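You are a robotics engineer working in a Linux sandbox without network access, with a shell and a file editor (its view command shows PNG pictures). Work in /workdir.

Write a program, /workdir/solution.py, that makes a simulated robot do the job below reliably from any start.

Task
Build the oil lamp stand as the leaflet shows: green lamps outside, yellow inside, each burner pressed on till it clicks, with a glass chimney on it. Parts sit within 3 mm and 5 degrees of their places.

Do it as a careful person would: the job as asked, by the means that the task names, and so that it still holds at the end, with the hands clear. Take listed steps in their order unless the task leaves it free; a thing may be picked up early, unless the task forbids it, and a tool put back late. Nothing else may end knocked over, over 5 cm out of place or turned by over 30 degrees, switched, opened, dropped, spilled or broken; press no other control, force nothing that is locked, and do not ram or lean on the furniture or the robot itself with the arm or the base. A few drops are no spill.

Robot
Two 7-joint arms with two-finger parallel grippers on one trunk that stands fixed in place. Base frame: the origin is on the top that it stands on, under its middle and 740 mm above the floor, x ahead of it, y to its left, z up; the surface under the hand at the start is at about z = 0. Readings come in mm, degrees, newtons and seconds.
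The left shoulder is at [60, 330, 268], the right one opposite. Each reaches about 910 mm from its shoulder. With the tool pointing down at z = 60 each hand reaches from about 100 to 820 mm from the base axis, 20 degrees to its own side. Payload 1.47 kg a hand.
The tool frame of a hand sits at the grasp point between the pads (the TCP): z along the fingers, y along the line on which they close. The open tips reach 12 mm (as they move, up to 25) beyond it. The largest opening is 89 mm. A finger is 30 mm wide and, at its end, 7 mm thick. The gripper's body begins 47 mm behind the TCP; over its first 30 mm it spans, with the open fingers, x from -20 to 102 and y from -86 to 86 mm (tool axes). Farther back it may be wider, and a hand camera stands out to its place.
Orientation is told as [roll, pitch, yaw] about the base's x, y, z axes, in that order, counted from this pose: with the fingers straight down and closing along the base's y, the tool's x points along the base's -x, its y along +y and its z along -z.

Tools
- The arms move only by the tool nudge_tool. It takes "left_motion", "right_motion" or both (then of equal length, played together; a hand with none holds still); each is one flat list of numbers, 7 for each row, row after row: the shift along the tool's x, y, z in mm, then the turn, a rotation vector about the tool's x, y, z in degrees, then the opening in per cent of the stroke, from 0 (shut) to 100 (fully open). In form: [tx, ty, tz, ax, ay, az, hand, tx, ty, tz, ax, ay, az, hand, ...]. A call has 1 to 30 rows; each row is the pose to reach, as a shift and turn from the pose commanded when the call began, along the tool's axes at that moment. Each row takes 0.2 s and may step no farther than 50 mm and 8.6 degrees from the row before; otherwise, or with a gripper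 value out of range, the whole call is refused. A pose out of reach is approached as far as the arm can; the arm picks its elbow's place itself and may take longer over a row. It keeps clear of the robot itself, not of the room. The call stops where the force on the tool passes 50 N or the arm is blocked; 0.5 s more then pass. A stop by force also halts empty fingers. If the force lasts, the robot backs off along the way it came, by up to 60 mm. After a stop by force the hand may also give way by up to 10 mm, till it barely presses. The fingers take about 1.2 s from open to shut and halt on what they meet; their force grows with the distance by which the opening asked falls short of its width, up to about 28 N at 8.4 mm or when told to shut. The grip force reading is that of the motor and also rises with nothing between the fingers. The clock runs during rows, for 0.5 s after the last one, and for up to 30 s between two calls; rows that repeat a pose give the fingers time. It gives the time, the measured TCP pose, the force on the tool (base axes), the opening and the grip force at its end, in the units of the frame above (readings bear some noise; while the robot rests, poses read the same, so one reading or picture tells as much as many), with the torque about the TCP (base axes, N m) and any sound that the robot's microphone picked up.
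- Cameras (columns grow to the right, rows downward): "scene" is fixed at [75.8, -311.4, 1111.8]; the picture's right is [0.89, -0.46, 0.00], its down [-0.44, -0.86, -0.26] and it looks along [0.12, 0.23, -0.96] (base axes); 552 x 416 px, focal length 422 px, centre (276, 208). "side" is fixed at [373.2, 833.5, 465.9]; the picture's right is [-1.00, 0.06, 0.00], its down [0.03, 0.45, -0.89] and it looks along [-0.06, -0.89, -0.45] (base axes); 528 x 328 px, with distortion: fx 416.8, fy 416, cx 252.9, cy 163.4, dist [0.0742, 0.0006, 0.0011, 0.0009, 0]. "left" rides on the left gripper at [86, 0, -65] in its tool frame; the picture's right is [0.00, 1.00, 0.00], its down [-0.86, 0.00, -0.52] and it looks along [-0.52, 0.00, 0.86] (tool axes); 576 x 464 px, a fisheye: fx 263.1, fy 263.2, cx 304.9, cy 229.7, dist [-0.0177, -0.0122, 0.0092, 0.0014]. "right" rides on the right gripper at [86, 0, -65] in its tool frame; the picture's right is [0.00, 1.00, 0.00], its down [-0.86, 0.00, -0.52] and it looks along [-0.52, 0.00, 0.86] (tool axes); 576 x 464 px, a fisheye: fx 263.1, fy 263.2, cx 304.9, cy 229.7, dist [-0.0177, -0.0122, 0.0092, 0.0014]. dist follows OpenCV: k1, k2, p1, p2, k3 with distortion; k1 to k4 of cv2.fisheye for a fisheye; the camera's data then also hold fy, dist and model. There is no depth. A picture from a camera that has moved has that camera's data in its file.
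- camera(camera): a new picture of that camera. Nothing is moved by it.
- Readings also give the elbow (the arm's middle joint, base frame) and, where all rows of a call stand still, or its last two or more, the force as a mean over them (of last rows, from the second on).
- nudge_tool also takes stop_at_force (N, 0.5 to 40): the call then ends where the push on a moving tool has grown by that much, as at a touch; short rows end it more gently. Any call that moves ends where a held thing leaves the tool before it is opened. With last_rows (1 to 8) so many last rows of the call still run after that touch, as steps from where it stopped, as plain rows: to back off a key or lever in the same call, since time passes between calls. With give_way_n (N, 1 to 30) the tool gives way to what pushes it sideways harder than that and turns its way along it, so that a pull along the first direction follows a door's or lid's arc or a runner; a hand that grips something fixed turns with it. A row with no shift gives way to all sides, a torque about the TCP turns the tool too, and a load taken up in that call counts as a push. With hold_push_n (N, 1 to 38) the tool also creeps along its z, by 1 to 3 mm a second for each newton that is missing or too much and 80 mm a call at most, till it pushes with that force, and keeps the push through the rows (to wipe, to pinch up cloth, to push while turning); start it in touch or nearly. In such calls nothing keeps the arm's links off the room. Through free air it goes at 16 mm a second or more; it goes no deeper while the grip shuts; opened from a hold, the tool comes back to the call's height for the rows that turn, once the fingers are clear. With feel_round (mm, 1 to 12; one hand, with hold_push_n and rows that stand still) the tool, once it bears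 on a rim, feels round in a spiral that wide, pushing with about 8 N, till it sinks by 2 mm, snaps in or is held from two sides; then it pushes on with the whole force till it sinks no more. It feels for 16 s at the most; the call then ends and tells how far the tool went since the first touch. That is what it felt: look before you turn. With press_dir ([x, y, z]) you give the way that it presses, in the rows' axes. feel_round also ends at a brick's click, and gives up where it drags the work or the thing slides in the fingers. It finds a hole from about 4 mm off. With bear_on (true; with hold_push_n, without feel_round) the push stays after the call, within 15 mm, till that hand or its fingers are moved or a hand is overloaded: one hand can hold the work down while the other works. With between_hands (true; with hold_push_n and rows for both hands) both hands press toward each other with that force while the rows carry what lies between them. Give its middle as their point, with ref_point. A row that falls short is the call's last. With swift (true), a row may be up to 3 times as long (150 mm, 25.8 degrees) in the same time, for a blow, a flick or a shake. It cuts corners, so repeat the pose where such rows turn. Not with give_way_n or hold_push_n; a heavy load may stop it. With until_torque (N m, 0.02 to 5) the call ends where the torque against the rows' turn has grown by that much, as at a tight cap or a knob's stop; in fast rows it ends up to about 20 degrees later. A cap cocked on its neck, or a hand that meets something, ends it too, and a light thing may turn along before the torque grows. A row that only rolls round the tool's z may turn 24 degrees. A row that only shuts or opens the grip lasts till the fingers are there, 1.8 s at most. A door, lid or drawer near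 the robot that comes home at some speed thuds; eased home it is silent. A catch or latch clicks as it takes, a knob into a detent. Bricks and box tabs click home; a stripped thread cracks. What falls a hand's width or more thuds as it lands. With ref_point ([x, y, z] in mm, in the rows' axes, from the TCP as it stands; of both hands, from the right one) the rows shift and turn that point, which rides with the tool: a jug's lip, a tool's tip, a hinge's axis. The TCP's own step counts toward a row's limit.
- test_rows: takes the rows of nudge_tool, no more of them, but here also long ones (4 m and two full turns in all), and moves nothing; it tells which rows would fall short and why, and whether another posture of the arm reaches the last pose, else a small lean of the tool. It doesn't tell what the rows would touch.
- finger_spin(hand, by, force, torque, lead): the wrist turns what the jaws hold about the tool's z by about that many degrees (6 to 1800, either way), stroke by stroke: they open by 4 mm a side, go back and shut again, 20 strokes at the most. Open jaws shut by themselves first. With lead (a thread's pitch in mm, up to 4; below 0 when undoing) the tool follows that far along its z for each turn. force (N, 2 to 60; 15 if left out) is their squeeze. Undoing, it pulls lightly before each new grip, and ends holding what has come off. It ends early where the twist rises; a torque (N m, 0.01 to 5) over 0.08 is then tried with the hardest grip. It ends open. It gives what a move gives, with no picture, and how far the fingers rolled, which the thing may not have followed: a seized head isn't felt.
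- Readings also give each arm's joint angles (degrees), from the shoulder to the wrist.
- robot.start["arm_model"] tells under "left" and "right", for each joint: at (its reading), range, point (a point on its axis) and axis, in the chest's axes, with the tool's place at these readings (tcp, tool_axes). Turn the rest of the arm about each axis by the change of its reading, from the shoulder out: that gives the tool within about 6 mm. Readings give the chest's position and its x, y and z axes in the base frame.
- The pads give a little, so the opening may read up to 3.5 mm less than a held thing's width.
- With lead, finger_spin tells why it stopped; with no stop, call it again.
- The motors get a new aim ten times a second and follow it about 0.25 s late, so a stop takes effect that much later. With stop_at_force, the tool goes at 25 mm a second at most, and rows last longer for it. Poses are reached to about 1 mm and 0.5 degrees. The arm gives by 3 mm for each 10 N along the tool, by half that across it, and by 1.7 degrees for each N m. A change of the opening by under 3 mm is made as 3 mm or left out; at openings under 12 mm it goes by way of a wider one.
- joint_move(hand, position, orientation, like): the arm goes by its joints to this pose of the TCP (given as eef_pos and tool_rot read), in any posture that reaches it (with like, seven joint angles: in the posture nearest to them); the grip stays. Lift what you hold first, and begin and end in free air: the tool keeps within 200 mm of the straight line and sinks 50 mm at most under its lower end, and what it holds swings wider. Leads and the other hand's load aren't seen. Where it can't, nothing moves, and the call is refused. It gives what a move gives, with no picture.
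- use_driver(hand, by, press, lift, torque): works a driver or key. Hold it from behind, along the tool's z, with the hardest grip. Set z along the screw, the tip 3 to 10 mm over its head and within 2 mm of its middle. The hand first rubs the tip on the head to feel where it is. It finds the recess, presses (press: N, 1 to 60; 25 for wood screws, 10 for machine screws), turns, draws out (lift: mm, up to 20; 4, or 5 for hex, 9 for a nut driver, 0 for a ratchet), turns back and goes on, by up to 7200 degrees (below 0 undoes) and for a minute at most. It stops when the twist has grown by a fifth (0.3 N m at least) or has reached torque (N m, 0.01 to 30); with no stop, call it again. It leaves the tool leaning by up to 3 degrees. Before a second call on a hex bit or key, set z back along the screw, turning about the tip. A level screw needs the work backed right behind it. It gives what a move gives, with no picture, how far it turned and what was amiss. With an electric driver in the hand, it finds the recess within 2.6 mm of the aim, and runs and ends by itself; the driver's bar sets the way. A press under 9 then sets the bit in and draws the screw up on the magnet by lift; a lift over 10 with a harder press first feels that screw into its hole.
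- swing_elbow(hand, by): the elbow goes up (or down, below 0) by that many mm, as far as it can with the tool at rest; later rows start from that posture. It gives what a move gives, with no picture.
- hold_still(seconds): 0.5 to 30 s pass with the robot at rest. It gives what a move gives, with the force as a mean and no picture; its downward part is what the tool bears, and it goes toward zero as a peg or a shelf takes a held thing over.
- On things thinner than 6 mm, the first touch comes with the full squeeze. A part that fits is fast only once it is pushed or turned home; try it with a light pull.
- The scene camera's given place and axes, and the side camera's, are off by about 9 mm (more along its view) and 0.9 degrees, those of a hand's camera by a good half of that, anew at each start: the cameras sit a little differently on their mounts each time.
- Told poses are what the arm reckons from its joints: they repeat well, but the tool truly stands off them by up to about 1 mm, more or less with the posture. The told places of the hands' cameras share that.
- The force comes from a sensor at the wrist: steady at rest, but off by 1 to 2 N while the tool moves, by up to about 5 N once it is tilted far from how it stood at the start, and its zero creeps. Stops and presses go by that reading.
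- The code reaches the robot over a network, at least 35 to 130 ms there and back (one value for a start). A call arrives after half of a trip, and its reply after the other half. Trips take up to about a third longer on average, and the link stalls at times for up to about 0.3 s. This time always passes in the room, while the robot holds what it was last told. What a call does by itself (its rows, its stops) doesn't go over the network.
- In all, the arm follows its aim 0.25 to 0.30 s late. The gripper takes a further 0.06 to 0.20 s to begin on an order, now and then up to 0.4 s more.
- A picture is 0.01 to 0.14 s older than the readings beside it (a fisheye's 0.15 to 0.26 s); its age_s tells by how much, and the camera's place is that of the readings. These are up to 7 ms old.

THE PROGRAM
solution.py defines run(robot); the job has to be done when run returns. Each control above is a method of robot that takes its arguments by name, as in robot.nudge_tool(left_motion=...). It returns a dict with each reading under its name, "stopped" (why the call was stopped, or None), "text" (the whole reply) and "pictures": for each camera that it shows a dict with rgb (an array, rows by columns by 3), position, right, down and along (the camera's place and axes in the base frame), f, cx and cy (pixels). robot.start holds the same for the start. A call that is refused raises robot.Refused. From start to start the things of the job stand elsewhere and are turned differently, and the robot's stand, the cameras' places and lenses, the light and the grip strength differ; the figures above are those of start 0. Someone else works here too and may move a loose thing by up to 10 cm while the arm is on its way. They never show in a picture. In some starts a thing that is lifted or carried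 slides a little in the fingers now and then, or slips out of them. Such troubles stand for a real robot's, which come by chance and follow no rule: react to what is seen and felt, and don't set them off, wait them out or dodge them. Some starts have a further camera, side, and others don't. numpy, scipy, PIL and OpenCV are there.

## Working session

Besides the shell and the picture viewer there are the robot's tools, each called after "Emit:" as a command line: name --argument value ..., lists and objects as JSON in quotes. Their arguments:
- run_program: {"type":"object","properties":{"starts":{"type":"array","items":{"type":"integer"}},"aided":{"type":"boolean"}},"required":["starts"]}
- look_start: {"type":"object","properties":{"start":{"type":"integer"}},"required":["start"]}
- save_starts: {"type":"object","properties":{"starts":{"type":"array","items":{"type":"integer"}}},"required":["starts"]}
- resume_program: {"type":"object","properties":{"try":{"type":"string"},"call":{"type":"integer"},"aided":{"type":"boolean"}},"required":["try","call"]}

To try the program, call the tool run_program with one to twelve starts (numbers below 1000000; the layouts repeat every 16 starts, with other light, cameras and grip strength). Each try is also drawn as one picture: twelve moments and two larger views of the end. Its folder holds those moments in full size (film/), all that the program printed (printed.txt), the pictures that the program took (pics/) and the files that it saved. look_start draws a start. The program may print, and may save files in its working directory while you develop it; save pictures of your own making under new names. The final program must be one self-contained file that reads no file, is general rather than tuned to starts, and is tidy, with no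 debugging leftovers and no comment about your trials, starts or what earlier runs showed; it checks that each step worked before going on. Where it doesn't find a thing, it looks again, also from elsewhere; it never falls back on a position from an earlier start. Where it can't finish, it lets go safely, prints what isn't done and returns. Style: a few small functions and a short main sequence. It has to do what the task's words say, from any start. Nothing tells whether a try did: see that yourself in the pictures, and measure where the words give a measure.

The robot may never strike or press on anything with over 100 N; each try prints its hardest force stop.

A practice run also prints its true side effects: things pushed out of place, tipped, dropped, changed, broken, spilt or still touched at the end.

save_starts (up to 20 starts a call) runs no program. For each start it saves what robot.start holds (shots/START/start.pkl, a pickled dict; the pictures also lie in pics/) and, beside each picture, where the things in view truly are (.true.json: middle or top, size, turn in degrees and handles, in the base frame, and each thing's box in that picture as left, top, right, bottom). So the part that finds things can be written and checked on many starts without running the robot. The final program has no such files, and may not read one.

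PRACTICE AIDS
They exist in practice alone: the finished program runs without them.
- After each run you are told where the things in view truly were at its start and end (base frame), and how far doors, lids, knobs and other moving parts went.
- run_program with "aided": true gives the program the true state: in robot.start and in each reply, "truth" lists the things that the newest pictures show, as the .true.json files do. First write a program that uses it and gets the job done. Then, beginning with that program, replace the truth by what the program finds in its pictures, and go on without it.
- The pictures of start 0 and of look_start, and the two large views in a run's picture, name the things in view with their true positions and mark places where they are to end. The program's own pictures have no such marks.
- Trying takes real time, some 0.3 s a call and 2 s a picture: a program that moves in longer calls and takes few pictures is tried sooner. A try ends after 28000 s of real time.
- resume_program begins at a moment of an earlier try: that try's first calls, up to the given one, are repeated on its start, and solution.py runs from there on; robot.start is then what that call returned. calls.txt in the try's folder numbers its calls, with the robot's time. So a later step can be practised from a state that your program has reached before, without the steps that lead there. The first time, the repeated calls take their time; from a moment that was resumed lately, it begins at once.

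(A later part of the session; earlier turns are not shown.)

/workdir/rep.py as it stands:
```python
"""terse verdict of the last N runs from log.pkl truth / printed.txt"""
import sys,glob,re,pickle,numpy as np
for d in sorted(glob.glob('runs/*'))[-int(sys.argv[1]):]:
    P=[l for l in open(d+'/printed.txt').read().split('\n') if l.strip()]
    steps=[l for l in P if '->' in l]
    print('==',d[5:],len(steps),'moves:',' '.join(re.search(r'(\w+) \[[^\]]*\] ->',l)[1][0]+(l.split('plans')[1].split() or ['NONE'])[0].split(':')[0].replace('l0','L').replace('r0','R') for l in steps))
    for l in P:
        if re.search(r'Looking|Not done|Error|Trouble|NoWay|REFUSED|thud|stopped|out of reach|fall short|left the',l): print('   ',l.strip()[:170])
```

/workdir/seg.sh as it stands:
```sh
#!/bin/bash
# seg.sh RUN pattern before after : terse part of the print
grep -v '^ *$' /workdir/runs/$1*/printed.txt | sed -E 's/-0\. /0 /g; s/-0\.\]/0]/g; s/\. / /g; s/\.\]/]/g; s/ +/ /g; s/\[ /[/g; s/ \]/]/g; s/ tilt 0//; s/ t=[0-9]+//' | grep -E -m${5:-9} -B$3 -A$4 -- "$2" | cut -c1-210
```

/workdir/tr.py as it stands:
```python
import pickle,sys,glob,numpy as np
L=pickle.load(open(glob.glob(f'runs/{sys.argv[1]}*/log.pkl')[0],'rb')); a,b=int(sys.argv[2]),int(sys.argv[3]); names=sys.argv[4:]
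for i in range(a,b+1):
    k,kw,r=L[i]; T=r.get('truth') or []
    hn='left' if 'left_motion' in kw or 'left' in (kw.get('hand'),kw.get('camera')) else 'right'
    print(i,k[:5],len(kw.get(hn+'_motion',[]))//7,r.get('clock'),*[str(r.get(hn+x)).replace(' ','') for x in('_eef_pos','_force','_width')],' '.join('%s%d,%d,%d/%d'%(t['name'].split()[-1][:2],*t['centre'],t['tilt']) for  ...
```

Emit:
run_program --starts '[64,65,66,67]' --aided true

```text
start 64: the program ran to its end; ended at 1530 s after 1030 calls; force stops 0; side effects: none; picture: runs/049_start64/film.png
truly, at the start (base frame, mm): stand foot middle [448.0, -87.0, 30.0], turned -68.0 degrees; bamboo post middle [349.0, 397.0, 44.0], turned 100.0 degrees; bamboo post middle [279.0, -325.0, 44.0], turned -121.0 degrees; bamboo rail middle [277.0, 26.0, 8.0], turned -91.0 degrees; lamp tank middle [151.0, -477.0, 29.0], turned 70.0 degrees; lamp chimney middle [255.0, -426.0, 28.0], turned -115.0 degrees; lamp tank middle [145.0, 249.0, 29.0], turned -102.0 degrees; lamp chimney middle [507.0, 205.0, 28.0], turned 27.0 degrees; lamp tank middle [431.0, -421.0, 29.0], turned 63.0 degrees; lamp chimney middle [119.0, 109.0, 28.0], turned -103.0 degrees; lamp tank middle [201.0, 378.0, 29.0], turned -53.0 degrees; lamp chimney middle [155.0, -369.0, 28.0], turned 138.0 degrees; wick burner middle [412.0, 226.0, 17.0], turned -140.0 degrees; wick burner middle [246.0, -217.0, 17.0], turned 60.0 degrees; wick burner middle [314.0, 280.0, 17.0], turned 124.0 degrees; wick burner middle [298.0, -549.0, 17.0], turned 24.0 degrees
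truly, at the end (base frame, mm): stand foot middle [448.0, -87.0, 30.0], turned -68.0 degrees; bamboo post middle [384.0, 73.0, 72.0], turned 57.0 degrees; bamboo post middle [512.0, -247.0, 72.0], turned -121.0 degrees; bamboo rail middle [448.0, -86.0, 98.0], turned -68.0 degrees; lamp tank middle [492.0, -194.0, 121.0], turned 99.0 degrees; lamp chimney middle [462.0, -122.0, 181.0], turned -39.0 degrees; lamp tank middle [434.0, -51.0, 121.0], turned -147.0 degrees; lamp chimney middle [405.0, 21.0, 181.0], turned 27.0 degrees; lamp tank middle [462.0, -122.0, 121.0], turned 113.0 degrees; lamp chimney middle [434.0, -52.0, 181.0], turned -14.0 degrees; lamp tank middle [405.0, 22.0, 121.0], turned -157.0 degrees; lamp chimney middle [492.0, -194.0, 181.0], turned 107.0 degrees; wick burner middle [434.0, -51.0, 160.0], turned -155.0 degrees; wick burner middle [462.0, -122.0, 160.0], turned 151.0 degrees; wick burner middle [405.0, 22.0, 160.0], turned 34.0 degrees; wick burner middle [492.0, -194.0, 160.0], turned -76.0 degrees

start 65: the program ran to its end; ended at 1280 s after 906 calls; force stops 0; side effects: none; picture: runs/049_start65/film.png
truly, at the start (base frame, mm): stand foot middle [386.0, -16.0, 30.0], turned -84.0 degrees; bamboo post middle [516.0, -48.0, 44.0], turned -122.0 degrees; bamboo post middle [138.0, -432.0, 44.0], turned -83.0 degrees; bamboo rail middle [189.0, 12.0, 8.0], turned -99.0 degrees; lamp tank middle [255.0, -300.0, 29.0], turned 76.0 degrees; lamp chimney middle [164.0, -250.0, 28.0], turned -127.0 degrees; lamp tank middle [200.0, 272.0, 29.0], turned -16.0 degrees; lamp chimney middle [361.0, 413.0, 28.0], turned -175.0 degrees; lamp tank middle [324.0, -377.0, 29.0], turned -164.0 degrees; lamp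 chimney middle [497.0, 135.0, 28.0], turned -103.0 degrees; lamp tank middle [396.0, 319.0, 29.0], turned -171.0 degrees; lamp chimney middle [556.0, -298.0, 28.0], turned 75.0 degrees; wick burner middle [524.0, 22.0, 17.0], turned 87.0 degrees; wick burner middle [519.0, -157.0, 17.0], turned 169.0 degrees; wick burner middle [260.0, 368.0, 17.0], turned 154.0 degrees; wick burner middle [441.0, -332.0, 17.0], turned 130.0 degrees
truly, at the end (base frame, mm): stand foot middle [386.0, -16.0, 30.0], turned -84.0 degrees; bamboo post middle [370.0, 155.0, 72.0], turned -121.0 degrees; bamboo post middle [404.0, -188.0, 72.0], turned 50.0 degrees; bamboo rail middle [387.0, -17.0, 98.0], turned -84.0 degrees; lamp tank middle [400.0, -132.0, 121.0], turned 60.0 degrees; lamp chimney middle [392.0, -56.0, 181.0], turned 97.0 degrees; lamp tank middle [384.0, 23.0, 121.0], turned -90.0 degrees; lamp chimney middle [375.0, 100.0, 181.0], turned 141.0 degrees; lamp tank middle [392.0, -55.0, 121.0], turned -149.0 degrees; lamp chimney middle [384.0, 23.0, 181.0], turned -177.0 degrees; lamp tank middle [376.0, 101.0, 121.0], turned 173.0 degrees; lamp chimney middle [401.0, -132.0, 181.0], turned 105.0 degrees; wick burner middle [384.0, 23.0, 160.0], turned 133.0 degrees; wick burner middle [392.0, -55.0, 160.0], turned -51.0 degrees; wick burner middle [376.0, 101.0, 160.0], turned 94.0 degrees; wick burner middle [400.0, -132.0, 160.0], turned -110.0 degrees

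start 66: the program ran to its end; ended at 2042 s after 1334 calls; force stops 1, the hardest at 52 N; side effects: none; picture: runs/049_start66/film.png
truly, at the start (base frame, mm): stand foot middle [431.0, 32.0, 30.0], turned -84.0 degrees; bamboo post middle [547.0, 433.0, 44.0], turned -10.0 degrees; bamboo post middle [279.0, -121.0, 44.0], turned -63.0 degrees; bamboo rail middle [294.0, 127.0, 8.0], turned -91.0 degrees; lamp tank middle [515.0, -316.0, 29.0], turned -111.0 degrees; lamp chimney middle [494.0, -221.0, 28.0], turned -84.0 degrees; lamp tank middle [470.0, 293.0, 29.0], turned 141.0 degrees; lamp chimney middle [211.0, 380.0, 28.0], turned 91.0 degrees; lamp tank middle [176.0, -24.0, 29.0], turned -24.0 degrees; lamp chimney middle [122.0, 170.0, 28.0], turned -67.0 degrees; lamp tank middle [389.0, 600.0, 29.0], turned 157.0 degrees; lamp chimney middle [86.0, -224.0, 28.0], turned 108.0 degrees; wick burner middle [474.0, 489.0, 17.0], turned -154.0 degrees; wick burner middle [175.0, -404.0, 17.0], turned -90.0 degrees; wick burner middle [345.0, 441.0, 17.0], turned -158.0 degrees; wick burner middle [99.0, -121.0, 17.0], turned 43.0 degrees
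truly, at the end (base frame, mm): stand foot middle [431.0, 32.0, 30.0], turned -84.0 degrees; bamboo post middle [413.0, 204.0, 72.0], turned -41.0 degrees; bamboo post middle [449.0, -139.0, 72.0], turned -78.0 degrees; bamboo rail middle [430.0, 32.0, 98.0], turned -84.0 degrees; lamp tank middle [181.0, -92.0, 29.0], turned 148.0 degrees; lamp chimney middle [494.0, -221.0, 28.0], turned -84.0 degrees; lamp tank middle [435.0, -6.0, 121.0], turned 7.0 degrees; lamp chimney middle [211.0, 380.0, 28.0], turned 91.0 degrees; lamp tank middle [262.0, 13.0, 29.0], turned -83.0 degrees; lamp chimney middle [122.0, 170.0, 28.0], turned -67.0 degrees; lamp tank middle [426.0, 72.0, 121.0], turned 69.0 degrees; lamp chimney middle [86.0, -224.0, 28.0], turned 108.0 degrees; wick burner middle [426.0, 72.0, 160.0], turned 132.0 degrees; wick burner middle [181.0, -92.0, 69.0], turned 61.0 degrees; wick burner middle [435.0, -6.0, 160.0], turned 158.0 degrees; wick burner middle [262.0, 13.0, 68.0], turned 102.0 degrees

start 67: the program ran to its end; ended at 1105 s after 743 calls; force stops 0; side effects: none; picture: runs/049_start67/film.png
truly, at the start (base frame, mm): stand foot middle [417.0, -248.0, 30.0], turned -91.0 degrees; bamboo post middle [285.0, -109.0, 44.0], turned -117.0 degrees; bamboo post middle [411.0, -617.0, 44.0], turned 17.0 degrees; bamboo rail middle [192.0, -264.0, 8.0], turned -89.0 degrees; lamp tank middle [228.0, -508.0, 29.0], turned -117.0 degrees; lamp chimney middle [115.0, -462.0, 28.0], turned 149.0 degrees; lamp tank middle [413.0, 163.0, 29.0], turned -88.0 degrees; lamp chimney middle [559.0, 54.0, 28.0], turned 123.0 degrees; lamp tank middle [425.0, -523.0, 29.0], turned 102.0 degrees; lamp chimney middle [324.0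, 191.0, 28.0], turned -7.0 degrees; lamp tank middle [536.0, -69.0, 29.0], turned -158.0 degrees; lamp chimney middle [155.0, -601.0, 28.0], turned 83.0 degrees; wick burner middle [208.0, 27.0, 17.0], turned -67.0 degrees; wick burner middle [351.0, -506.0, 17.0], turned -121.0 degrees; wick burner middle [185.0, 100.0, 17.0], turned 107.0 degrees; wick burner middle [511.0, -282.0, 17.0], turned 88.0 degrees
truly, at the end (base frame, mm): stand foot middle [417.0, -248.0, 30.0], turned -91.0 degrees; bamboo post middle [419.0, -75.0, 72.0], turned -132.0 degrees; bamboo post middle [415.0, -421.0, 72.0], turned 32.0 degrees; bamboo rail middle [418.0, -248.0, 98.0], turned -91.0 degrees; lamp tank middle [416.0, -364.0, 121.0], turned -57.0 degrees; lamp chimney middle [417.0, -288.0, 181.0], turned 104.0 degrees; lamp tank middle [418.0, -209.0, 121.0], turned -118.0 degrees; lamp chimney middle [419.0, -209.0, 181.0], turned 108.0 degrees; lamp tank middle [417.0, -287.0, 121.0], turned -137.0 degrees; lamp chimney middle [420.0, -131.0, 181.0], turned -22.0 degrees; lamp tank middle [420.0, -131.0, 121.0], turned 157.0 degrees; lamp chimney middle [416.0, -365.0, 181.0], turned 157.0 degrees; wick burner middle [418.0, -209.0, 160.0], turned 84.0 degrees; wick burner middle [416.0, -364.0, 160.0], turned -105.0 degrees; wick burner middle [420.0, -131.0, 160.0], turned 77.0 degrees; wick burner middle [417.0, -287.0, 160.0], turned 14.0 degrees
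```

```bash
cd /workdir; python3 rep.py 4; for s in 64 65 66 67; do echo == $s; ./seg.sh 049_start$s "press |^ ?[+-](po|ra|la|ta|ch)|built|Not in" 0 0 40 | grep -v '^--' | cut -c1-150; done
```

```text
== 049_start64 26 moves: pL pR rR tl-15 tl-15 tR tr15 tR bL lR tL bL bL bL lL tL bR lL tR bR lR cL cL cNONE cR cNONE
    [396] nudge_tool ['heard: thud', 'stopped in row 5 (left hand): the held thing left the tool; the commanded pose is now the measured one']
    Looking again: the left hand was held up on its way.
    Looking again: the burner is not in the left hand.
    [790] nudge_tool ['stopped in row 4 (left hand): the held thing left the tool; the commanded pose is now the measured one']
    [873] right hand would fall short: row 3, 4 (row 3: the arm would meet the robot's body; short by 35.0 mm and 0.0 degrees; no clear posture reaches the last pose from her
    [876] nudge_tool ["right hand out of reach, approached as far as the arm can: row 4 (row 4: the arm would meet the robot's body; short by 4.0 mm and 0.0 degrees)"]
    [879] nudge_tool ["right hand out of reach, approached as far as the arm can: row 4 (row 4: the arm would meet the robot's body; short by 4.0 mm and 0.0 degrees)"]
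    [882] nudge_tool ["right hand out of reach, approached as far as the arm can: row 4 (row 4: the arm would meet the robot's body; short by 12.0 mm and 0.0 degrees)"]
    [885] nudge_tool ["right hand out of reach, approached as far as the arm can: row 4 (row 4: the arm would meet the robot's body; short by 10.0 mm and 0.0 degrees)"]
    [888] nudge_tool ["right hand out of reach, approached as far as the arm can: row 4 (row 4: the arm would meet the robot's body; short by 13.0 mm and 0.0 degrees)"]
    [891] nudge_tool ["right hand out of reach, approached as far as the arm can: row 4 (row 4: the arm would meet the robot's body; short by 10.0 mm and 0.0 degrees)"]
    [894] nudge_tool ["right hand out of reach, approached as far as the arm can: row 6 (row 6: the arm would meet the robot's body; short by 17.0 mm and 0.0 degrees)"]
    [897] nudge_tool ["right hand out of reach, approached as far as the arm can: row 4 (row 4: the arm would meet the robot's body; short by 13.0 mm and 0.0 degrees)"]
    [900] nudge_tool ["right hand out of reach, approached as far as the arm can: row 5 (row 5: the arm would meet the robot's body; short by 14.0 mm and 0.0 degrees)"]
    [933] nudge_tool ["right hand out of reach, approached as far as the arm can: row 1 (row 1: the arm would meet the robot's body; short by 11.0 mm and 0.0 degrees)"]
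== 049_start65 23 moves: pL pr-15 rL tL tl-15 tR tR tL bL lL tL bR lL tL bR lL tL bR lL cL cL cr-15 cR
    Looking again: the lamp is not where it was.
    [617] nudge_tool ['stopped in row 4 (right hand): the held thing left the tool; the commanded pose is now the measured one']
== 049_start66 18 moves: pL pR rL tL tL tR tR tR tL bL tL lL bL tL lL bR tL br-15
    Looking again: the tank is not where it was.
    Looking again: the lamp is not where it was.
    [776] nudge_tool ['stopped in row 2 (right hand): the force on the tool passed its limit at 52 N (the readings are from after the stop); the commanded pose is now the mea
    Looking again: a burner doesn't click.
    [887] nudge_tool ['stopped in row 8 (right hand): the held thing left the tool; the commanded pose is now the measured one']
    Looking again: a burner doesn't click.
    Looking again: a burner doesn't click.
    [1108] nudge_tool ['stopped in row 8 (right hand): the held thing left the tool; the commanded pose is now the measured one']
    Looking again: a burner doesn't click.
    [1214] nudge_tool ['stopped in row 1 (right hand): the held thing left the tool; the commanded pose is now the measured one']
    Looking again: a burner doesn't click.
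    [1325] nudge_tool ['stopped in row 5 (right hand): the held thing left the tool; the commanded pose is now the measured one']
    Looking again: a burner doesn't click.
== 049_start67 23 moves: pR pR rr-15 tR tR tR tR tR bR lR tR bR lR tR bR lR tR bR lR cL cR cr-15 cR
== 64
-po 0.11 -po 0.06 
 press [-0.1 -0.2 -1.6] [-0.9 1 21.5] 42.4 True [329]
+la 0.69 +ta 0.66 +ta 0.72 -la 0.05 -ta 0.10 -ch 0.14 
+la 0.68 +ta 0.65 +ta 0.72 -la 0.06 -ta 0.10 -ch 0.14 
 press [0 -0.1 -1.2] [0 0.6 19] 42.9 True [602]
 press [-0.2 0.1 -1.8] [-0.5 -0.5 25.9] 42.4 True [678]
 press [-0.4 -0.6 -8.3] [2.1 1.8 17.7] 41.6 False [764]
 press [-0.2 0.3 -2.5] [-0.9 0.5 14] 33.9 True [789]
+ch 0.42 +ch 0.52 +ch 0.51 +ch 0.45 
The stand is built.
== 65
-po 0.09 -po 0.13 
 press [-0.2 -0.4 -24.3] [0.1 0.1 -0.2] 33.8 False [185]
 press [0 0.2 -3.3] [1 0 15.8] 43.2 True [358]
 press [0 -0.1 -1.7] [-0.6 -0.8 19.6] 42.5 True [432]
+la 0.66 +ta 0.69 +ta 0.71 -la 0.10 -ta 0.11 -ch 0.26 
 press [-0.4 0 -6.5] [0.3 0 16.3] 42.8 False [597]
 press [-1.2 -1.3 -2.7] [-2.6 -2.7 24.1] 33.1 True [616]
 press [-0.3 -0.2 -2] [-1.6 -2.4 22.5] 42.8 True [695]
+ch 0.53 +ch 0.52 +ch 0.47 +ch 0.46 
The stand is built.
== 66
-po 0.12 -po 0.07 
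 press [-0.9 -0.2 -10.3] [0.3 -0.3 -0.3] 47.7 False [222]
+ta 0.76 +ta 0.73 +ta 0.69 -la 0.04 -ta 0.09 
 press [0.1 0.2 -1.7] [-1.2 0.2 19.5] 42.4 True [440]
+ta 0.73 +ta 0.75 +ta 0.73 -la 0.09 -ta 0.12 
 press [0 0.4 -2.1] [-0.3 0.6 22.1] 43.1 True [600]
 press [-0.2 -0.1 -7.5] [0.3 0.2 16.2] 43.1 False [676]
 press [-0.8 0.4 -2.4] [-1.1 0.2 15.2] 33.6 True [701]
 press [-0.2 0.1 -7.9] [0.7 0.4 16.4] 43.1 False [751]
 press [-1.7 -0.9 -4.6] [-4.2 -2.7 37.9] 32.9 False [776]
+la 0.65 +la 0.65 -la 0.08 -la 0.04 -ta 0.11 -ta 0.11 -ch 0.17 -ch 0.15 
 press [-1.4 -0.5 -3.2] [-4 -1.4 38.5] 32.5 False [886]
+la 0.65 +la 0.64 -la 0.08 -la 0.04 -ta 0.10 -ta 0.10 -ch 0.17 -ch 0.15 
 press [-1.6 -0.6 -4.2] [-4.1 -2.9 38.1] 38.8 False [996]
+la 0.63 +la 0.63 -la 0.08 -la 0.05 -ta 0.09 -ta 0.11 -ch 0.15 -ch 0.15 
 press [-2.1 -1.2 -2.4] [-5.1 -5 43.7] 32.9 False [1107]
+la 0.63 +la 0.63 -la 0.08 -la 0.05 -ta 0.10 -ta 0.11 -ch 0.16 -ch 0.15 
 press [-0.3 -0.1 -2.4] [-0.6 0.2 19.2] 24.9 False [1214]
+la 0.62 +la 0.63 -la 0.08 -la 0.04 -ta 0.11 -ta 0.11 -ch 0.15 -ch 0.14 
 press [-1.7 -0.8 -2.5] [-3.6 -2.5 40.5] 31.5 False [1324]
Not in place: 2 of 4 lamps, 4 of 4 chimneys
== 67
-po 0.08 -po 0.22 
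 press [0.1 -0.6 -1.8] [-1 -0.7 26.3] 41.9 True [315]
 press [-0.4 0 -1.4] [-2.5 -0.5 21.8] 42.8 True [383]
 press [0.3 -0.3 -5.9] [3 2.7 17.2] 43.1 True [456]
 press [0 -0.1 -3.7] [0.6 1.1 26.4] 41.9 True [532]
+ch 0.47 +ch 0.40 +ch 0.54 +ch 0.57 
The stand is built.
```

```bash
cd /workdir && ./seg.sh 049_start65 "press.*\[185\]" 4 1 | cut -c1-150; echo; ./seg.sh 049_start66 "press.*\[222\]" 4 3 | cut -c1-150; echo;  ./seg.sh 049_start65 "Looking" 5 4 | cut -c1-200; echo; ./seg.sh 049_start66 "Looking" 3 4 2| cut -c1-200; echo; ./seg.sh 049_start64 "Looking" 2 3 2| cut -c1-250;  ./seg.sh 049_start64 "^chimney" 0 1 | cut -c1-250; python3 tr.py 049_start65 154 160 post; python3 tr.py 049_start66 204 210 tank
```

```text
 slid -0.5 0.63 err[0 -1 0.2] [160]
 see peg [-0.7 0.1 0 0 0 0] 0.88 [160]
 touch [-6.4 0.5 -24.4 -0.1 0.1 0.1] [-0.3 0 -0.5] [163]
 slid -0.5 0.6 err[-0.1 -0.4 0.2] [165]
 press [-0.2 -0.4 -24.3] [0.1 0.1 -0.2] 33.8 False [185]
 see post [-0.4 0.3 -0.4 0 0.2 0] 0.6 err[-0.2 0.7 -0.9] [190]

 slid -0.5 0.64 err[-0.4 0.7 0.1] [208]
 see rail [-1 0.1 0 0 0 -0.1] 0.95 err[-0.4 0.5 0] [208]
 touch [0.2 0.6 -11.5 -0.1 0.1 0.2] [-0.4 0.8 0.2] [211]
 slid -0.5 0.62 err[-0.3 1.6 0.1] [213]
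 press [-0.9 -0.2 -10.3] [0.3 -0.3 -0.3] 47.7 False [222]
 see tank [-0.2 1.2 -0.4 0 -0.4 0] 0.72 err[0.1 1.5 -0.4] [227]
tank [469 293] -> [426 71 92] [227] plans l0:6 l15:11 l-15:11
 see tank [1.6 1.1 0 0 0 0] 0.81 err[0.3 1.2 0] [233]

 see tank [-0.1 0.7 0 0 0 0] 0.76 err[0.2 0.6 0] [423]
 touch [0.3 -0.3 -0.4 0 0 0.4] [0.7 -0.1 -0.3] [426]
 [432] nudge_tool ['heard: snap']
 press [0 -0.1 -1.7] [-0.6 -0.8 19.6] 42.5 True [432]
 see lamp [-3.6 0.3 0.7 0.1 -0.4 0] 0.29 [437]
Looking again: the lamp is not where it was.
 leaflet [0 0 0 0 0 0] 0.72 foot [386.6 -15.7] 95.7 0.26 err[0.6 0.3 -0.5]
+la 0.66 +ta 0.69 +ta 0.71 -la 0.10 -ta 0.11 -ch 0.26 
lay 224 -7 0.69, bu 441 -331 0.58, bu 520 -156 0.55, ch 361 414 0.52, ch 497 136 0.41, ch 557 -297 0.38, ch 164 -249 0.32, cl [714 -417] 43cl [764 -492] 16[523]
lamp [224 -7] -> [384 22 92] [523] plans l0:6 r0:7 r15:11

 see tank [0.6 0.7 0.7 0.1 -0.6 0] 0.81 err[-0.6 -0.5 0.7] [276]
tank [513 -315] -> [442 -85 92] [276] plans r0:6 r15:11 r-15:13
 see tank [0 0 0 0 0 0] 0.01 err[-38.5 -43.6 0] [282]
Looking again: the tank is not where it was.
 leaflet [-1 1 0 0 0 0] 0.79 foot [430.2 33.1] 96.1 0.32 err[-0.8 1.1 -0.5]
+ta 0.76 +ta 0.73 +ta 0.69 -la 0.04 -ta 0.09 
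tag 551 -269 0.68, bu 473 490 0.65, bu 344 442 0.63, bu 100 -121 0.62, bu 175 -403 0.59, ch 122 171 0.41, ch 211 380 0.39, ch 493 -221 0.39, ch 86 -225 0.34, cl [730 -368] 51cl [768 -436] 16[367]
tank [551 -269] -> [442 -85 92] [367] plans r0:7 r15:12 r-15:13
--
 [440] nudge_tool ['heard: snap']
 press [0.1 0.2 -1.7] [-1.2 0.2 19.5] 42.4 True [440]
 see lamp [-2.5 2.1 -1.6 -2.1 -0.6 0] 0.22 [445]
Looking again: the lamp is not where it was.
 leaflet [0 0 0 0 0 0] 0.79 foot [430.3 32.8] 96.0 0.31 err[-0.7 0.8 -0.5]
+ta 0.73 +ta 0.75 +ta 0.73 -la 0.09 -ta 0.12 
lay 239 6 0.70, bu 100 -121 0.62, bu 344 442 0.61, bu 175 -403 0.59, ch 122 171 0.41, ch 211 380 0.39, ch 492 -220 0.34, ch 86 -225 0.34, cl [731 -368] 49[531]
tank [426 71] -> [290 -110 0] [531] plans l0:6 r0:6 r-15:11

 grip 42.9 [0.3 0 0.1] [394]
 [396] nudge_tool ['heard: thud', 'stopped in row 5 (left hand): the held thing left the tool; the commanded pose is now the measured one']
Looking again: the left hand was held up on its way.
 leaflet [0 -1 0 0 0 0] 0.66 foot [449.1 -88.3] 111.8 0.27 err[1.1 -1.3 -0.5]
+la 0.69 +ta 0.66 +ta 0.72 -la 0.05 -ta 0.10 -ch 0.14 
tay 251 0 0.84, bu 246 -217 0.66, bu 298 -549 0.65, bu 350 287 0.60, ch 255 -426 0.48, ch 507 205 0.47, ch 119 108 0.42, ch 90 731 -462 0.27, [481]
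--
 see burner [-0.1 0.2 0 0 0 0] 0.77 err[-0.7 0.4 -0.5] [488]
 grip 0.0 [0.6 0.2 -0.2] [491]
Looking again: the burner is not in the left hand.
 leaflet [0 0 0 0 0 0] 0.66 foot [448.3 -86.8] 111.8 0.27 err[0.3 0.2 -0.5]
+la 0.68 +ta 0.65 +ta 0.72 -la 0.06 -ta 0.10 -ch 0.14 
tay 251 0 0.83, bu 443 256 0.66, bu 298 -549 0.65, bu 246 -217 0.65, ch 255 -426 0.48, ch 507 204 0.46, ch 119 108 0.42, ch 155 -368 0.37, cl [726 -468] 46[576]
chimney [507 204] -> [404 23 154] [819] plans l0:6 l15:11 l-15:11
 see chimney [0 -0.1 0 0 0 0] 0.47 err[0.1 -0.6 0] [829]
--
chimney [119 108] -> [433 -51 154] [845] plans l0:6 r0:6 r15:11
 see chimney [-0.1 0.5 0 0 0 0] 0.54 err[-0.2 -0.2 0] [851]
--
chimney [155 -368] -> [462 -123 154] [867] plans 
 plans r-28:23 r30:26
--
chimney [255 -426] -> [462 -123 154] [900] plans r0:5 r15:11 r-15:11
 see chimney [-0.3 0 0 0 0 0] 0.59 err[-0.1 0.3 0] [907]
--
chimney [155 -368] -> [492 -194 154] [923] plans 
 plans r-28:21 r30:25
154 nudge 7 222.4 [141.0,-434.1,165.6] [-0.1,0.0,-0.8] 33.8 po369,155,72/0 po138,-432,154/0
155 nudge 4 223.8 [201.3,-512.8,195.2] [-0.2,0.0,-0.6] 33.8 po369,155,72/0 po198,-510,183/0
156 joint 0 226.2 [340.7,-419.1,195.6] [-0.3,0.0,-0.6] 33.8 po369,155,72/0 po337,-421,184/0
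157 joint 0 228.0 [402.8,-223.8,195.7] [-0.2,-0.1,-0.4] 33.8 po369,155,72/0 po403,-227,184/0
158 test_ 4 None None None None po369,155,72/0 po403,-228,184/0
159 hold_ 0 229.1 [402.9,-223.9,195.5] [0.0,0.0,-0.2] 33.8 po369,155,72/0 po403,-227,184/0
160 camer 0 None None None None po369,155,72/0 po403,-227,184/0
204 joint 0 326.3 [459.5,393.6,219.4] [-0.4,0.2,-0.2] 47.7 ta460,392,204/0
205 joint 0 328.4 [418.3,190.6,218.5] [-0.1,0.2,-0.2] 47.7 ta418,190,204/0
206 test_ 4 None None None None ta419,190,204/0
207 hold_ 0 329.7 [175.5,-528.1,340.4] [0.1,0.0,0.2] 44.1 ta419,190,204/0
208 camer 0 None None None None ta419,190,204/0
209 nudge 3 331.3 [418.7,148.8,218.7] [-0.4,0.2,-0.4] 47.7 ta418,148,204/0
210 nudge 6 334.0 [417.8,147.9,154.6] [-0.5,0.3,-0.2] 47.7 ta418,147,140/0
```

```bash
cd /workdir && ls && wc -l src/*.py && cat mk.sh && cat src/a_head.py src/b_parts.py
```

```text
__pycache__
base.py
cal1.py
cal2.py
cal3.py
dbg_log.py
ex1.py
ex10.py
ex11.py
ex12.py
ex13.py
ex2.py
ex3.py
ex4.py
ex5.py
ex6.py
ex7.py
ex8.py
ex9.py
fitlib.py
g1.py
geo.py
lf.py
m5.npy
mk.sh
mont.py
off.py
old
pics
pr.sh
rep.py
runs
seg.sh
shots
solution.py
src
start0
sub.py
t1.py
t10.py
t11.py
t12.py
t13.py
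t14.py
t15.py
t16.py
t17.py
t18.py
t19.py
t2.py
t20.py
t21.py
t22.py
t3.py
t4.py
t5.py
t6.py
t7.py
t8.py
t9.py
t_leaf.py
tr.py
v
x.sh
xbase.py
   92 src/a_head.py
  149 src/b_parts.py
  141 src/c_view.py
  139 src/d_hand.py
  112 src/e_room.py
  230 src/f_survey.py
  337 src/g_build.py
 1200 total
#!/bin/bash
# mk.sh dbg | final
cd /workdir
if [ "$1" = final ]; then cat src/*.py | grep -v '#dbg' > solution.py; else cat src/*.py dbg_log.py > solution.py; fi
python3 -m py_compile solution.py && wc -l solution.py
"""Builds the oil lamp stand: two posts, the rail, four tanks, four burners, four chimneys.

Lengths are mm, angles degrees, forces newtons; a pose is a 4 x 4 matrix in the base frame.
"""
import itertools
import re
from collections import namedtuple
from contextlib import suppress

import cv2
import numpy as np
from scipy import ndimage
from scipy.spatial.transform import Rotation


class Trouble(Exception):
    """A step did not go as planned."""


class NoWay(Trouble):
    """The arm can't get to a place in the way that was planned."""


# ---------------------------------------------------------------- geometry

def pose(x=0, y=0, z=0, roll=0, pitch=0, yaw=0):
    m = np.eye(4)
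    m[:3, :3] = Rotation.from_euler("xyz", [roll, pitch, yaw], degrees=True).as_matrix()
    m[:3, 3] = x, y, z
    return m


DOWN = pose(pitch=180)
inv = np.linalg.inv


def moved(m, points):
    return np.asarray(points, float) @ m[:3, :3].T + m[:3, 3]


def raised(m, by):
    return pose(z=by) @ m


def heading(m):
    return np.degrees(np.arctan2(-m[0, 1], m[1, 1]))


def wrap(angle, period=360):
    return (angle + period / 2) % period - period / 2


def apart(a, b):
    """Horizontal distance between two poses."""
    return np.hypot(*(a[:2, 3] - b[:2, 3]))


def difference(a, b):
    """Shift and turn from pose a to pose b, along the axes of a."""
    d = inv(a) @ b
    return np.r_[d[:3, 3], Rotation.from_matrix(d[:3, :3]).as_rotvec(degrees=True)]


def displaced(m, change):
    """The opposite of difference()."""
    d = np.eye(4)
    d[:3, :3] = Rotation.from_rotvec(change[3:], degrees=True).as_matrix()
    d[:3, 3] = change[:3]
    return m @ d


def block(xs, ys, zs, step=12):
    """Points that fill a box."""
    axes = [np.linspace(a, b, int(abs(b - a) / step) + 2) for a, b in (xs, ys, zs)]
    return np.array(list(itertools.product(*axes)))


def table_grid(z, step):
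    x, y = np.meshgrid(np.arange(-200, 1000, step), np.arange(-900, 900, step), indexing="ij")
    return np.stack([x, y, np.full(x.shape, z)], -1).astype(float)


def unit(vectors):
    return vectors / (np.linalg.norm(vectors, axis=-1, keepdims=True) + 1e-9)


def sample(image, uv, how=cv2.INTER_LINEAR):
    """The image's values at a two-dimensional array of (column, row) places."""
    uv = np.clip(uv, -9, 9999).astype(np.float32)
    return cv2.remap(image, uv[..., 0], uv[..., 1], how)


# ---------------------------------------------------------------- the parts

PEGS, HOLES = (-172, 172), (-117, -39, 39, 117)
FOOT_TOP = 28


def ring(x, z, radius, count=None):
    """Points on a level circle, each with its tangent."""
    a = np.linspace(0, 2 * np.pi, count or int(10 + 1.3 * radius), endpoint=False)
    c, s, zero = np.cos(a), np.sin(a), 0 * a
    return np.c_[x + radius * c, radius * s, z + zero, -s, c, zero]


def segment(a, b, step):
    """Points on a straight edge, each with its tangent."""
    way = np.subtract(b, a)
    count = int(np.linalg.norm(way) / step) + 1
    return np.c_[a + np.outer(np.arange(count) + 0.5, way) / count, np.tile(way / np.linalg.norm(way), (count, 1))]


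def turned(profile, rings=None):
    """The outline of a turned shape, given by (radius, height) corners, as a function of the eye's place.
    rings: the circles that show on it, if they are other than those of its corners."""
    creases = [ring(0, z, radius) for radius, z in rings or profile]
    section = np.zeros((1000, 400), np.uint8)
    corners = np.array([(-2, profile[0][1]), *profile, (-2, profile[-1][1])]) + (0, 5)
    section = cv2.erode(cv2.fillPoly(section, [np.int32(10 * corners)], 1), np.ones((7, 7)))

    def outline(eye):
        edges = list(creases)
        for (r1, z1), (r2, z2) in zip(profile, profile[1:]):
            grazing = (r1 + (r2 - r1) / max(z2 - z1, 1) * (eye[2] - z1)) / np.hypot(*eye[:2])
            if z2 - z1 > 2 and abs(grazing) < 1:
                for a in np.arctan2(eye[1], eye[0]) + np.arccos(grazing) * np.array([1, -1]):
                    c, s = np.cos(a), np.sin(a)
                    edges.append(segment((r1 * c, r1 * s, z1), (r2 * c, r2 * s, z2), 3))
        edges = np.concatenate(edges)
        rays = edges[:, None, :3] + unit(eye - edges[:, None, :3]) * np.arange(1, 70, 1.5)[:, None]
        inside = sample(section, 10 * np.stack([np.hypot(rays[..., 0], rays[..., 1]), rays[..., 2] + 5], -1))
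        return edges[~inside.any(1)]
    return outline


def board(half_x, half_y, top, eye):
    """The top edges of a board, and the bottom edges that face the eye."""
    corners = np.array([(1, 1), (-1, 1), (-1, -1), (1, -1), (1, 1)]) * (half_x, half_y)
    return [segment((*a, z), (*b, z), 12) for a, b in zip(corners, corners[1:]) for z in (top, 0)
            if z or (eye[:2] - a) @ (a + b) > 0]


def rail_outline(eye):
    holes = [ring(x, 16, 18.75) for x in HOLES] + [ring(x, 16, 7.4) for x in PEGS]
    return np.concatenate(board(195, 28, 16, eye) + holes)


def foot_outline(eye):
    pegs = [PEG.outline(eye - (x, 0, FOOT_TOP)) + (x, 0, FOOT_TOP, 0, 0, 0) for x in PEGS]
    return np.concatenate(board(205, 50, FOOT_TOP - 3, eye) + pegs)


def leaflet_outline(_):
    """An A3 sheet that leans back by 30 degrees."""
    corners = np.array([(0, 210, 0), (0, -210, 0), (148.5, -210, 257), (148.5, 210, 257), (0, 210, 0)])
    return np.concatenate([segment(a, b, 12) for a, b in zip(corners, corners[1:])])


PEG_SHAPE = [(9.5, 0), (9.5, 26), (7.5, 31)]
POST_SHAPE = [(17, 0), (17, 62), (7, 62), (7, 82), (4.3, 87)]
TANK_SHAPE = [(18, 0), (18, 14), (24, 14), (24, 46), (20, 50), (11.3, 50), (11.3, 56.5), (10, 58)]
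BURNER_SHAPE = [(16, 0), (16, 8), (21.6, 8), (21.6, 19), (18.3, 19), (18.3, 11), (4, 11), (4, 26), (2.8, 26), (2.8, 33)]
CHIMNEY_SHAPE = [(16, 0), (16, 10), (20.3, 22), (20.3, 31), (15.5, 47), (15.5, 56)]
CHIMNEY_RINGS = [(16, 0), (20.3, 27), (15.3, 56), (13.1, 56)]
LAMP_SHAPE = TANK_SHAPE[:5] + [(16, 50)] + [(radius, z + 51.4) for radius, z in BURNER_SHAPE[1:]]

# faintest: the least likeness() that counts as seeing it; rim: radius and height of its most telling circle;
# tips: how high the finger tips stay above its underside; depth: how far it sinks onto its seat;
# tilt, upright: for a part that has fallen over, by how much, and its kind when it stands.
Kind = namedtuple("Kind", "name outline length width height faintest rim tips depth tilt upright",
                  defaults=[None, 0, 0, 0, None])
LEAFLET = Kind("leaflet", leaflet_outline, 420, 0, 257, 0.4)
FOOT = Kind("foot", foot_outline, 410, 100, FOOT_TOP, 0.3)
PEG = Kind("peg", turned(PEG_SHAPE), 0, 19, 31, 0.35)
RAIL = Kind("rail", rail_outline, 390, 56, 16, 0.45, None, 2.5, 25)
POST = Kind("post", turned(POST_SHAPE, POST_SHAPE + [(17.4, 40)]), 0, 34, 87, 0.4, (17, 62), 28, 31)
TANK = Kind("tank", turned(TANK_SHAPE), 0, 48, 58, 0.45, (23, 47), 21, 14)
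BURNER = Kind("burner", turned(BURNER_SHAPE), 0, 43, 33, 0.4, (20, 19), 5, 7)
LAMP = Kind("lamp", turned(LAMP_SHAPE), 0, 48, 84.4, 0.42, (20, 70.4), 21, 14)  # a tank with its burner on
CHIMNEY = Kind("chimney", turned(CHIMNEY_SHAPE, CHIMNEY_RINGS), 0, 40.5, 56, 0.26, (14, 56), 12.5, 8)


def fallen(kind, tilt):
    """The kind tipped over toward -x, with its origin on the table under the place where it is gripped."""
    frame = pose(pitch=-tilt) @ pose(z=-kind.tips - 10)
    heights = moved(frame, Thing(kind, frame).blocks()[0])[:, 2]
    frame = raised(frame, -heights.min())

    def outline(eye):
        edges = kind.outline(moved(inv(frame), eye))
        return np.c_[moved(frame, edges[:, :3]), edges[:, 3:] @ frame[:3, :3].T]
    return kind._replace(outline=outline, length=kind.height + 10, height=np.ptp(heights), rim=(0, -heights.min()),
                         tips=max(-heights.min() - 16, 2), tilt=tilt, upright=kind)


# The tilts at which the parts come to rest when they fall over.
TILTS = {"post": (78, 90), "tank": (90,), "burner": (58, 90, 144), "lamp": (90,), "chimney": (75, 90, 107)}

# How far a part may be off where it is expected, along and about its own axes.
ON_TABLE, ON_STAND, FALLEN = (10, 10, 0, 0, 0, 3), (4, 4, 0, 0, 0, 1), (10, 10, 0, 0, 0, 10)

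# An upright box with rounded corners, from the table up to its top.
Solid = namedtuple("Solid", "pose half_x half_y radius top")


class Thing:
    """A part; its pose is that of the middle of its underside."""

    def __init__(self, kind, place, colour=None, supports=()):
        self.kind, self.pose, self.colour, self.supports = kind, place, colour, supports

    def solid(self):
        kind, flat = self.kind, pose(*self.pose[:2, 3], yaw=heading(self.pose))
        size = (kind.length / 2, kind.width / 2, 0) if kind.length else (0, 0, kind.width / 2)
        return Solid(flat, *size, self.pose[2, 3] + kind.height)

    def blocks(self):
        """Point clouds whose hulls cover the part, in its own frame."""
        kind = self.kind
        if kind.length:
            ends = np.linspace(-kind.length / 2, kind.length / 2, 9)
            return [block(xs, (-kind.width / 2, kind.width / 2), (0, kind.height), 60) for xs in zip(ends, ends[1:])]
        return [np.concatenate([kind.outline(np.array([x, 0, 200.0]))[::2, :3] for x in (-200, 200)])]


class Slot:
    """A place for a part: on one support, across two, or with none on the bare table."""

    def __init__(self, kind, supports, offset, colour=None):
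        self.kind, self.supports, self.offset, self.colour = kind, supports, offset, colour

    def pose(self):
        if not self.supports:
            return self.offset
        seats = [support.pose @ self.offset for support in self.supports]
        if len(seats) == 1:
            return pose(*seats[0][:3, 3])
        a, b = (seat[:3, 3] for seat in seats)
        return pose(*(a + b) / 2, yaw=np.degrees(np.arctan2(b[1] - a[1], b[0] - a[0])))
```

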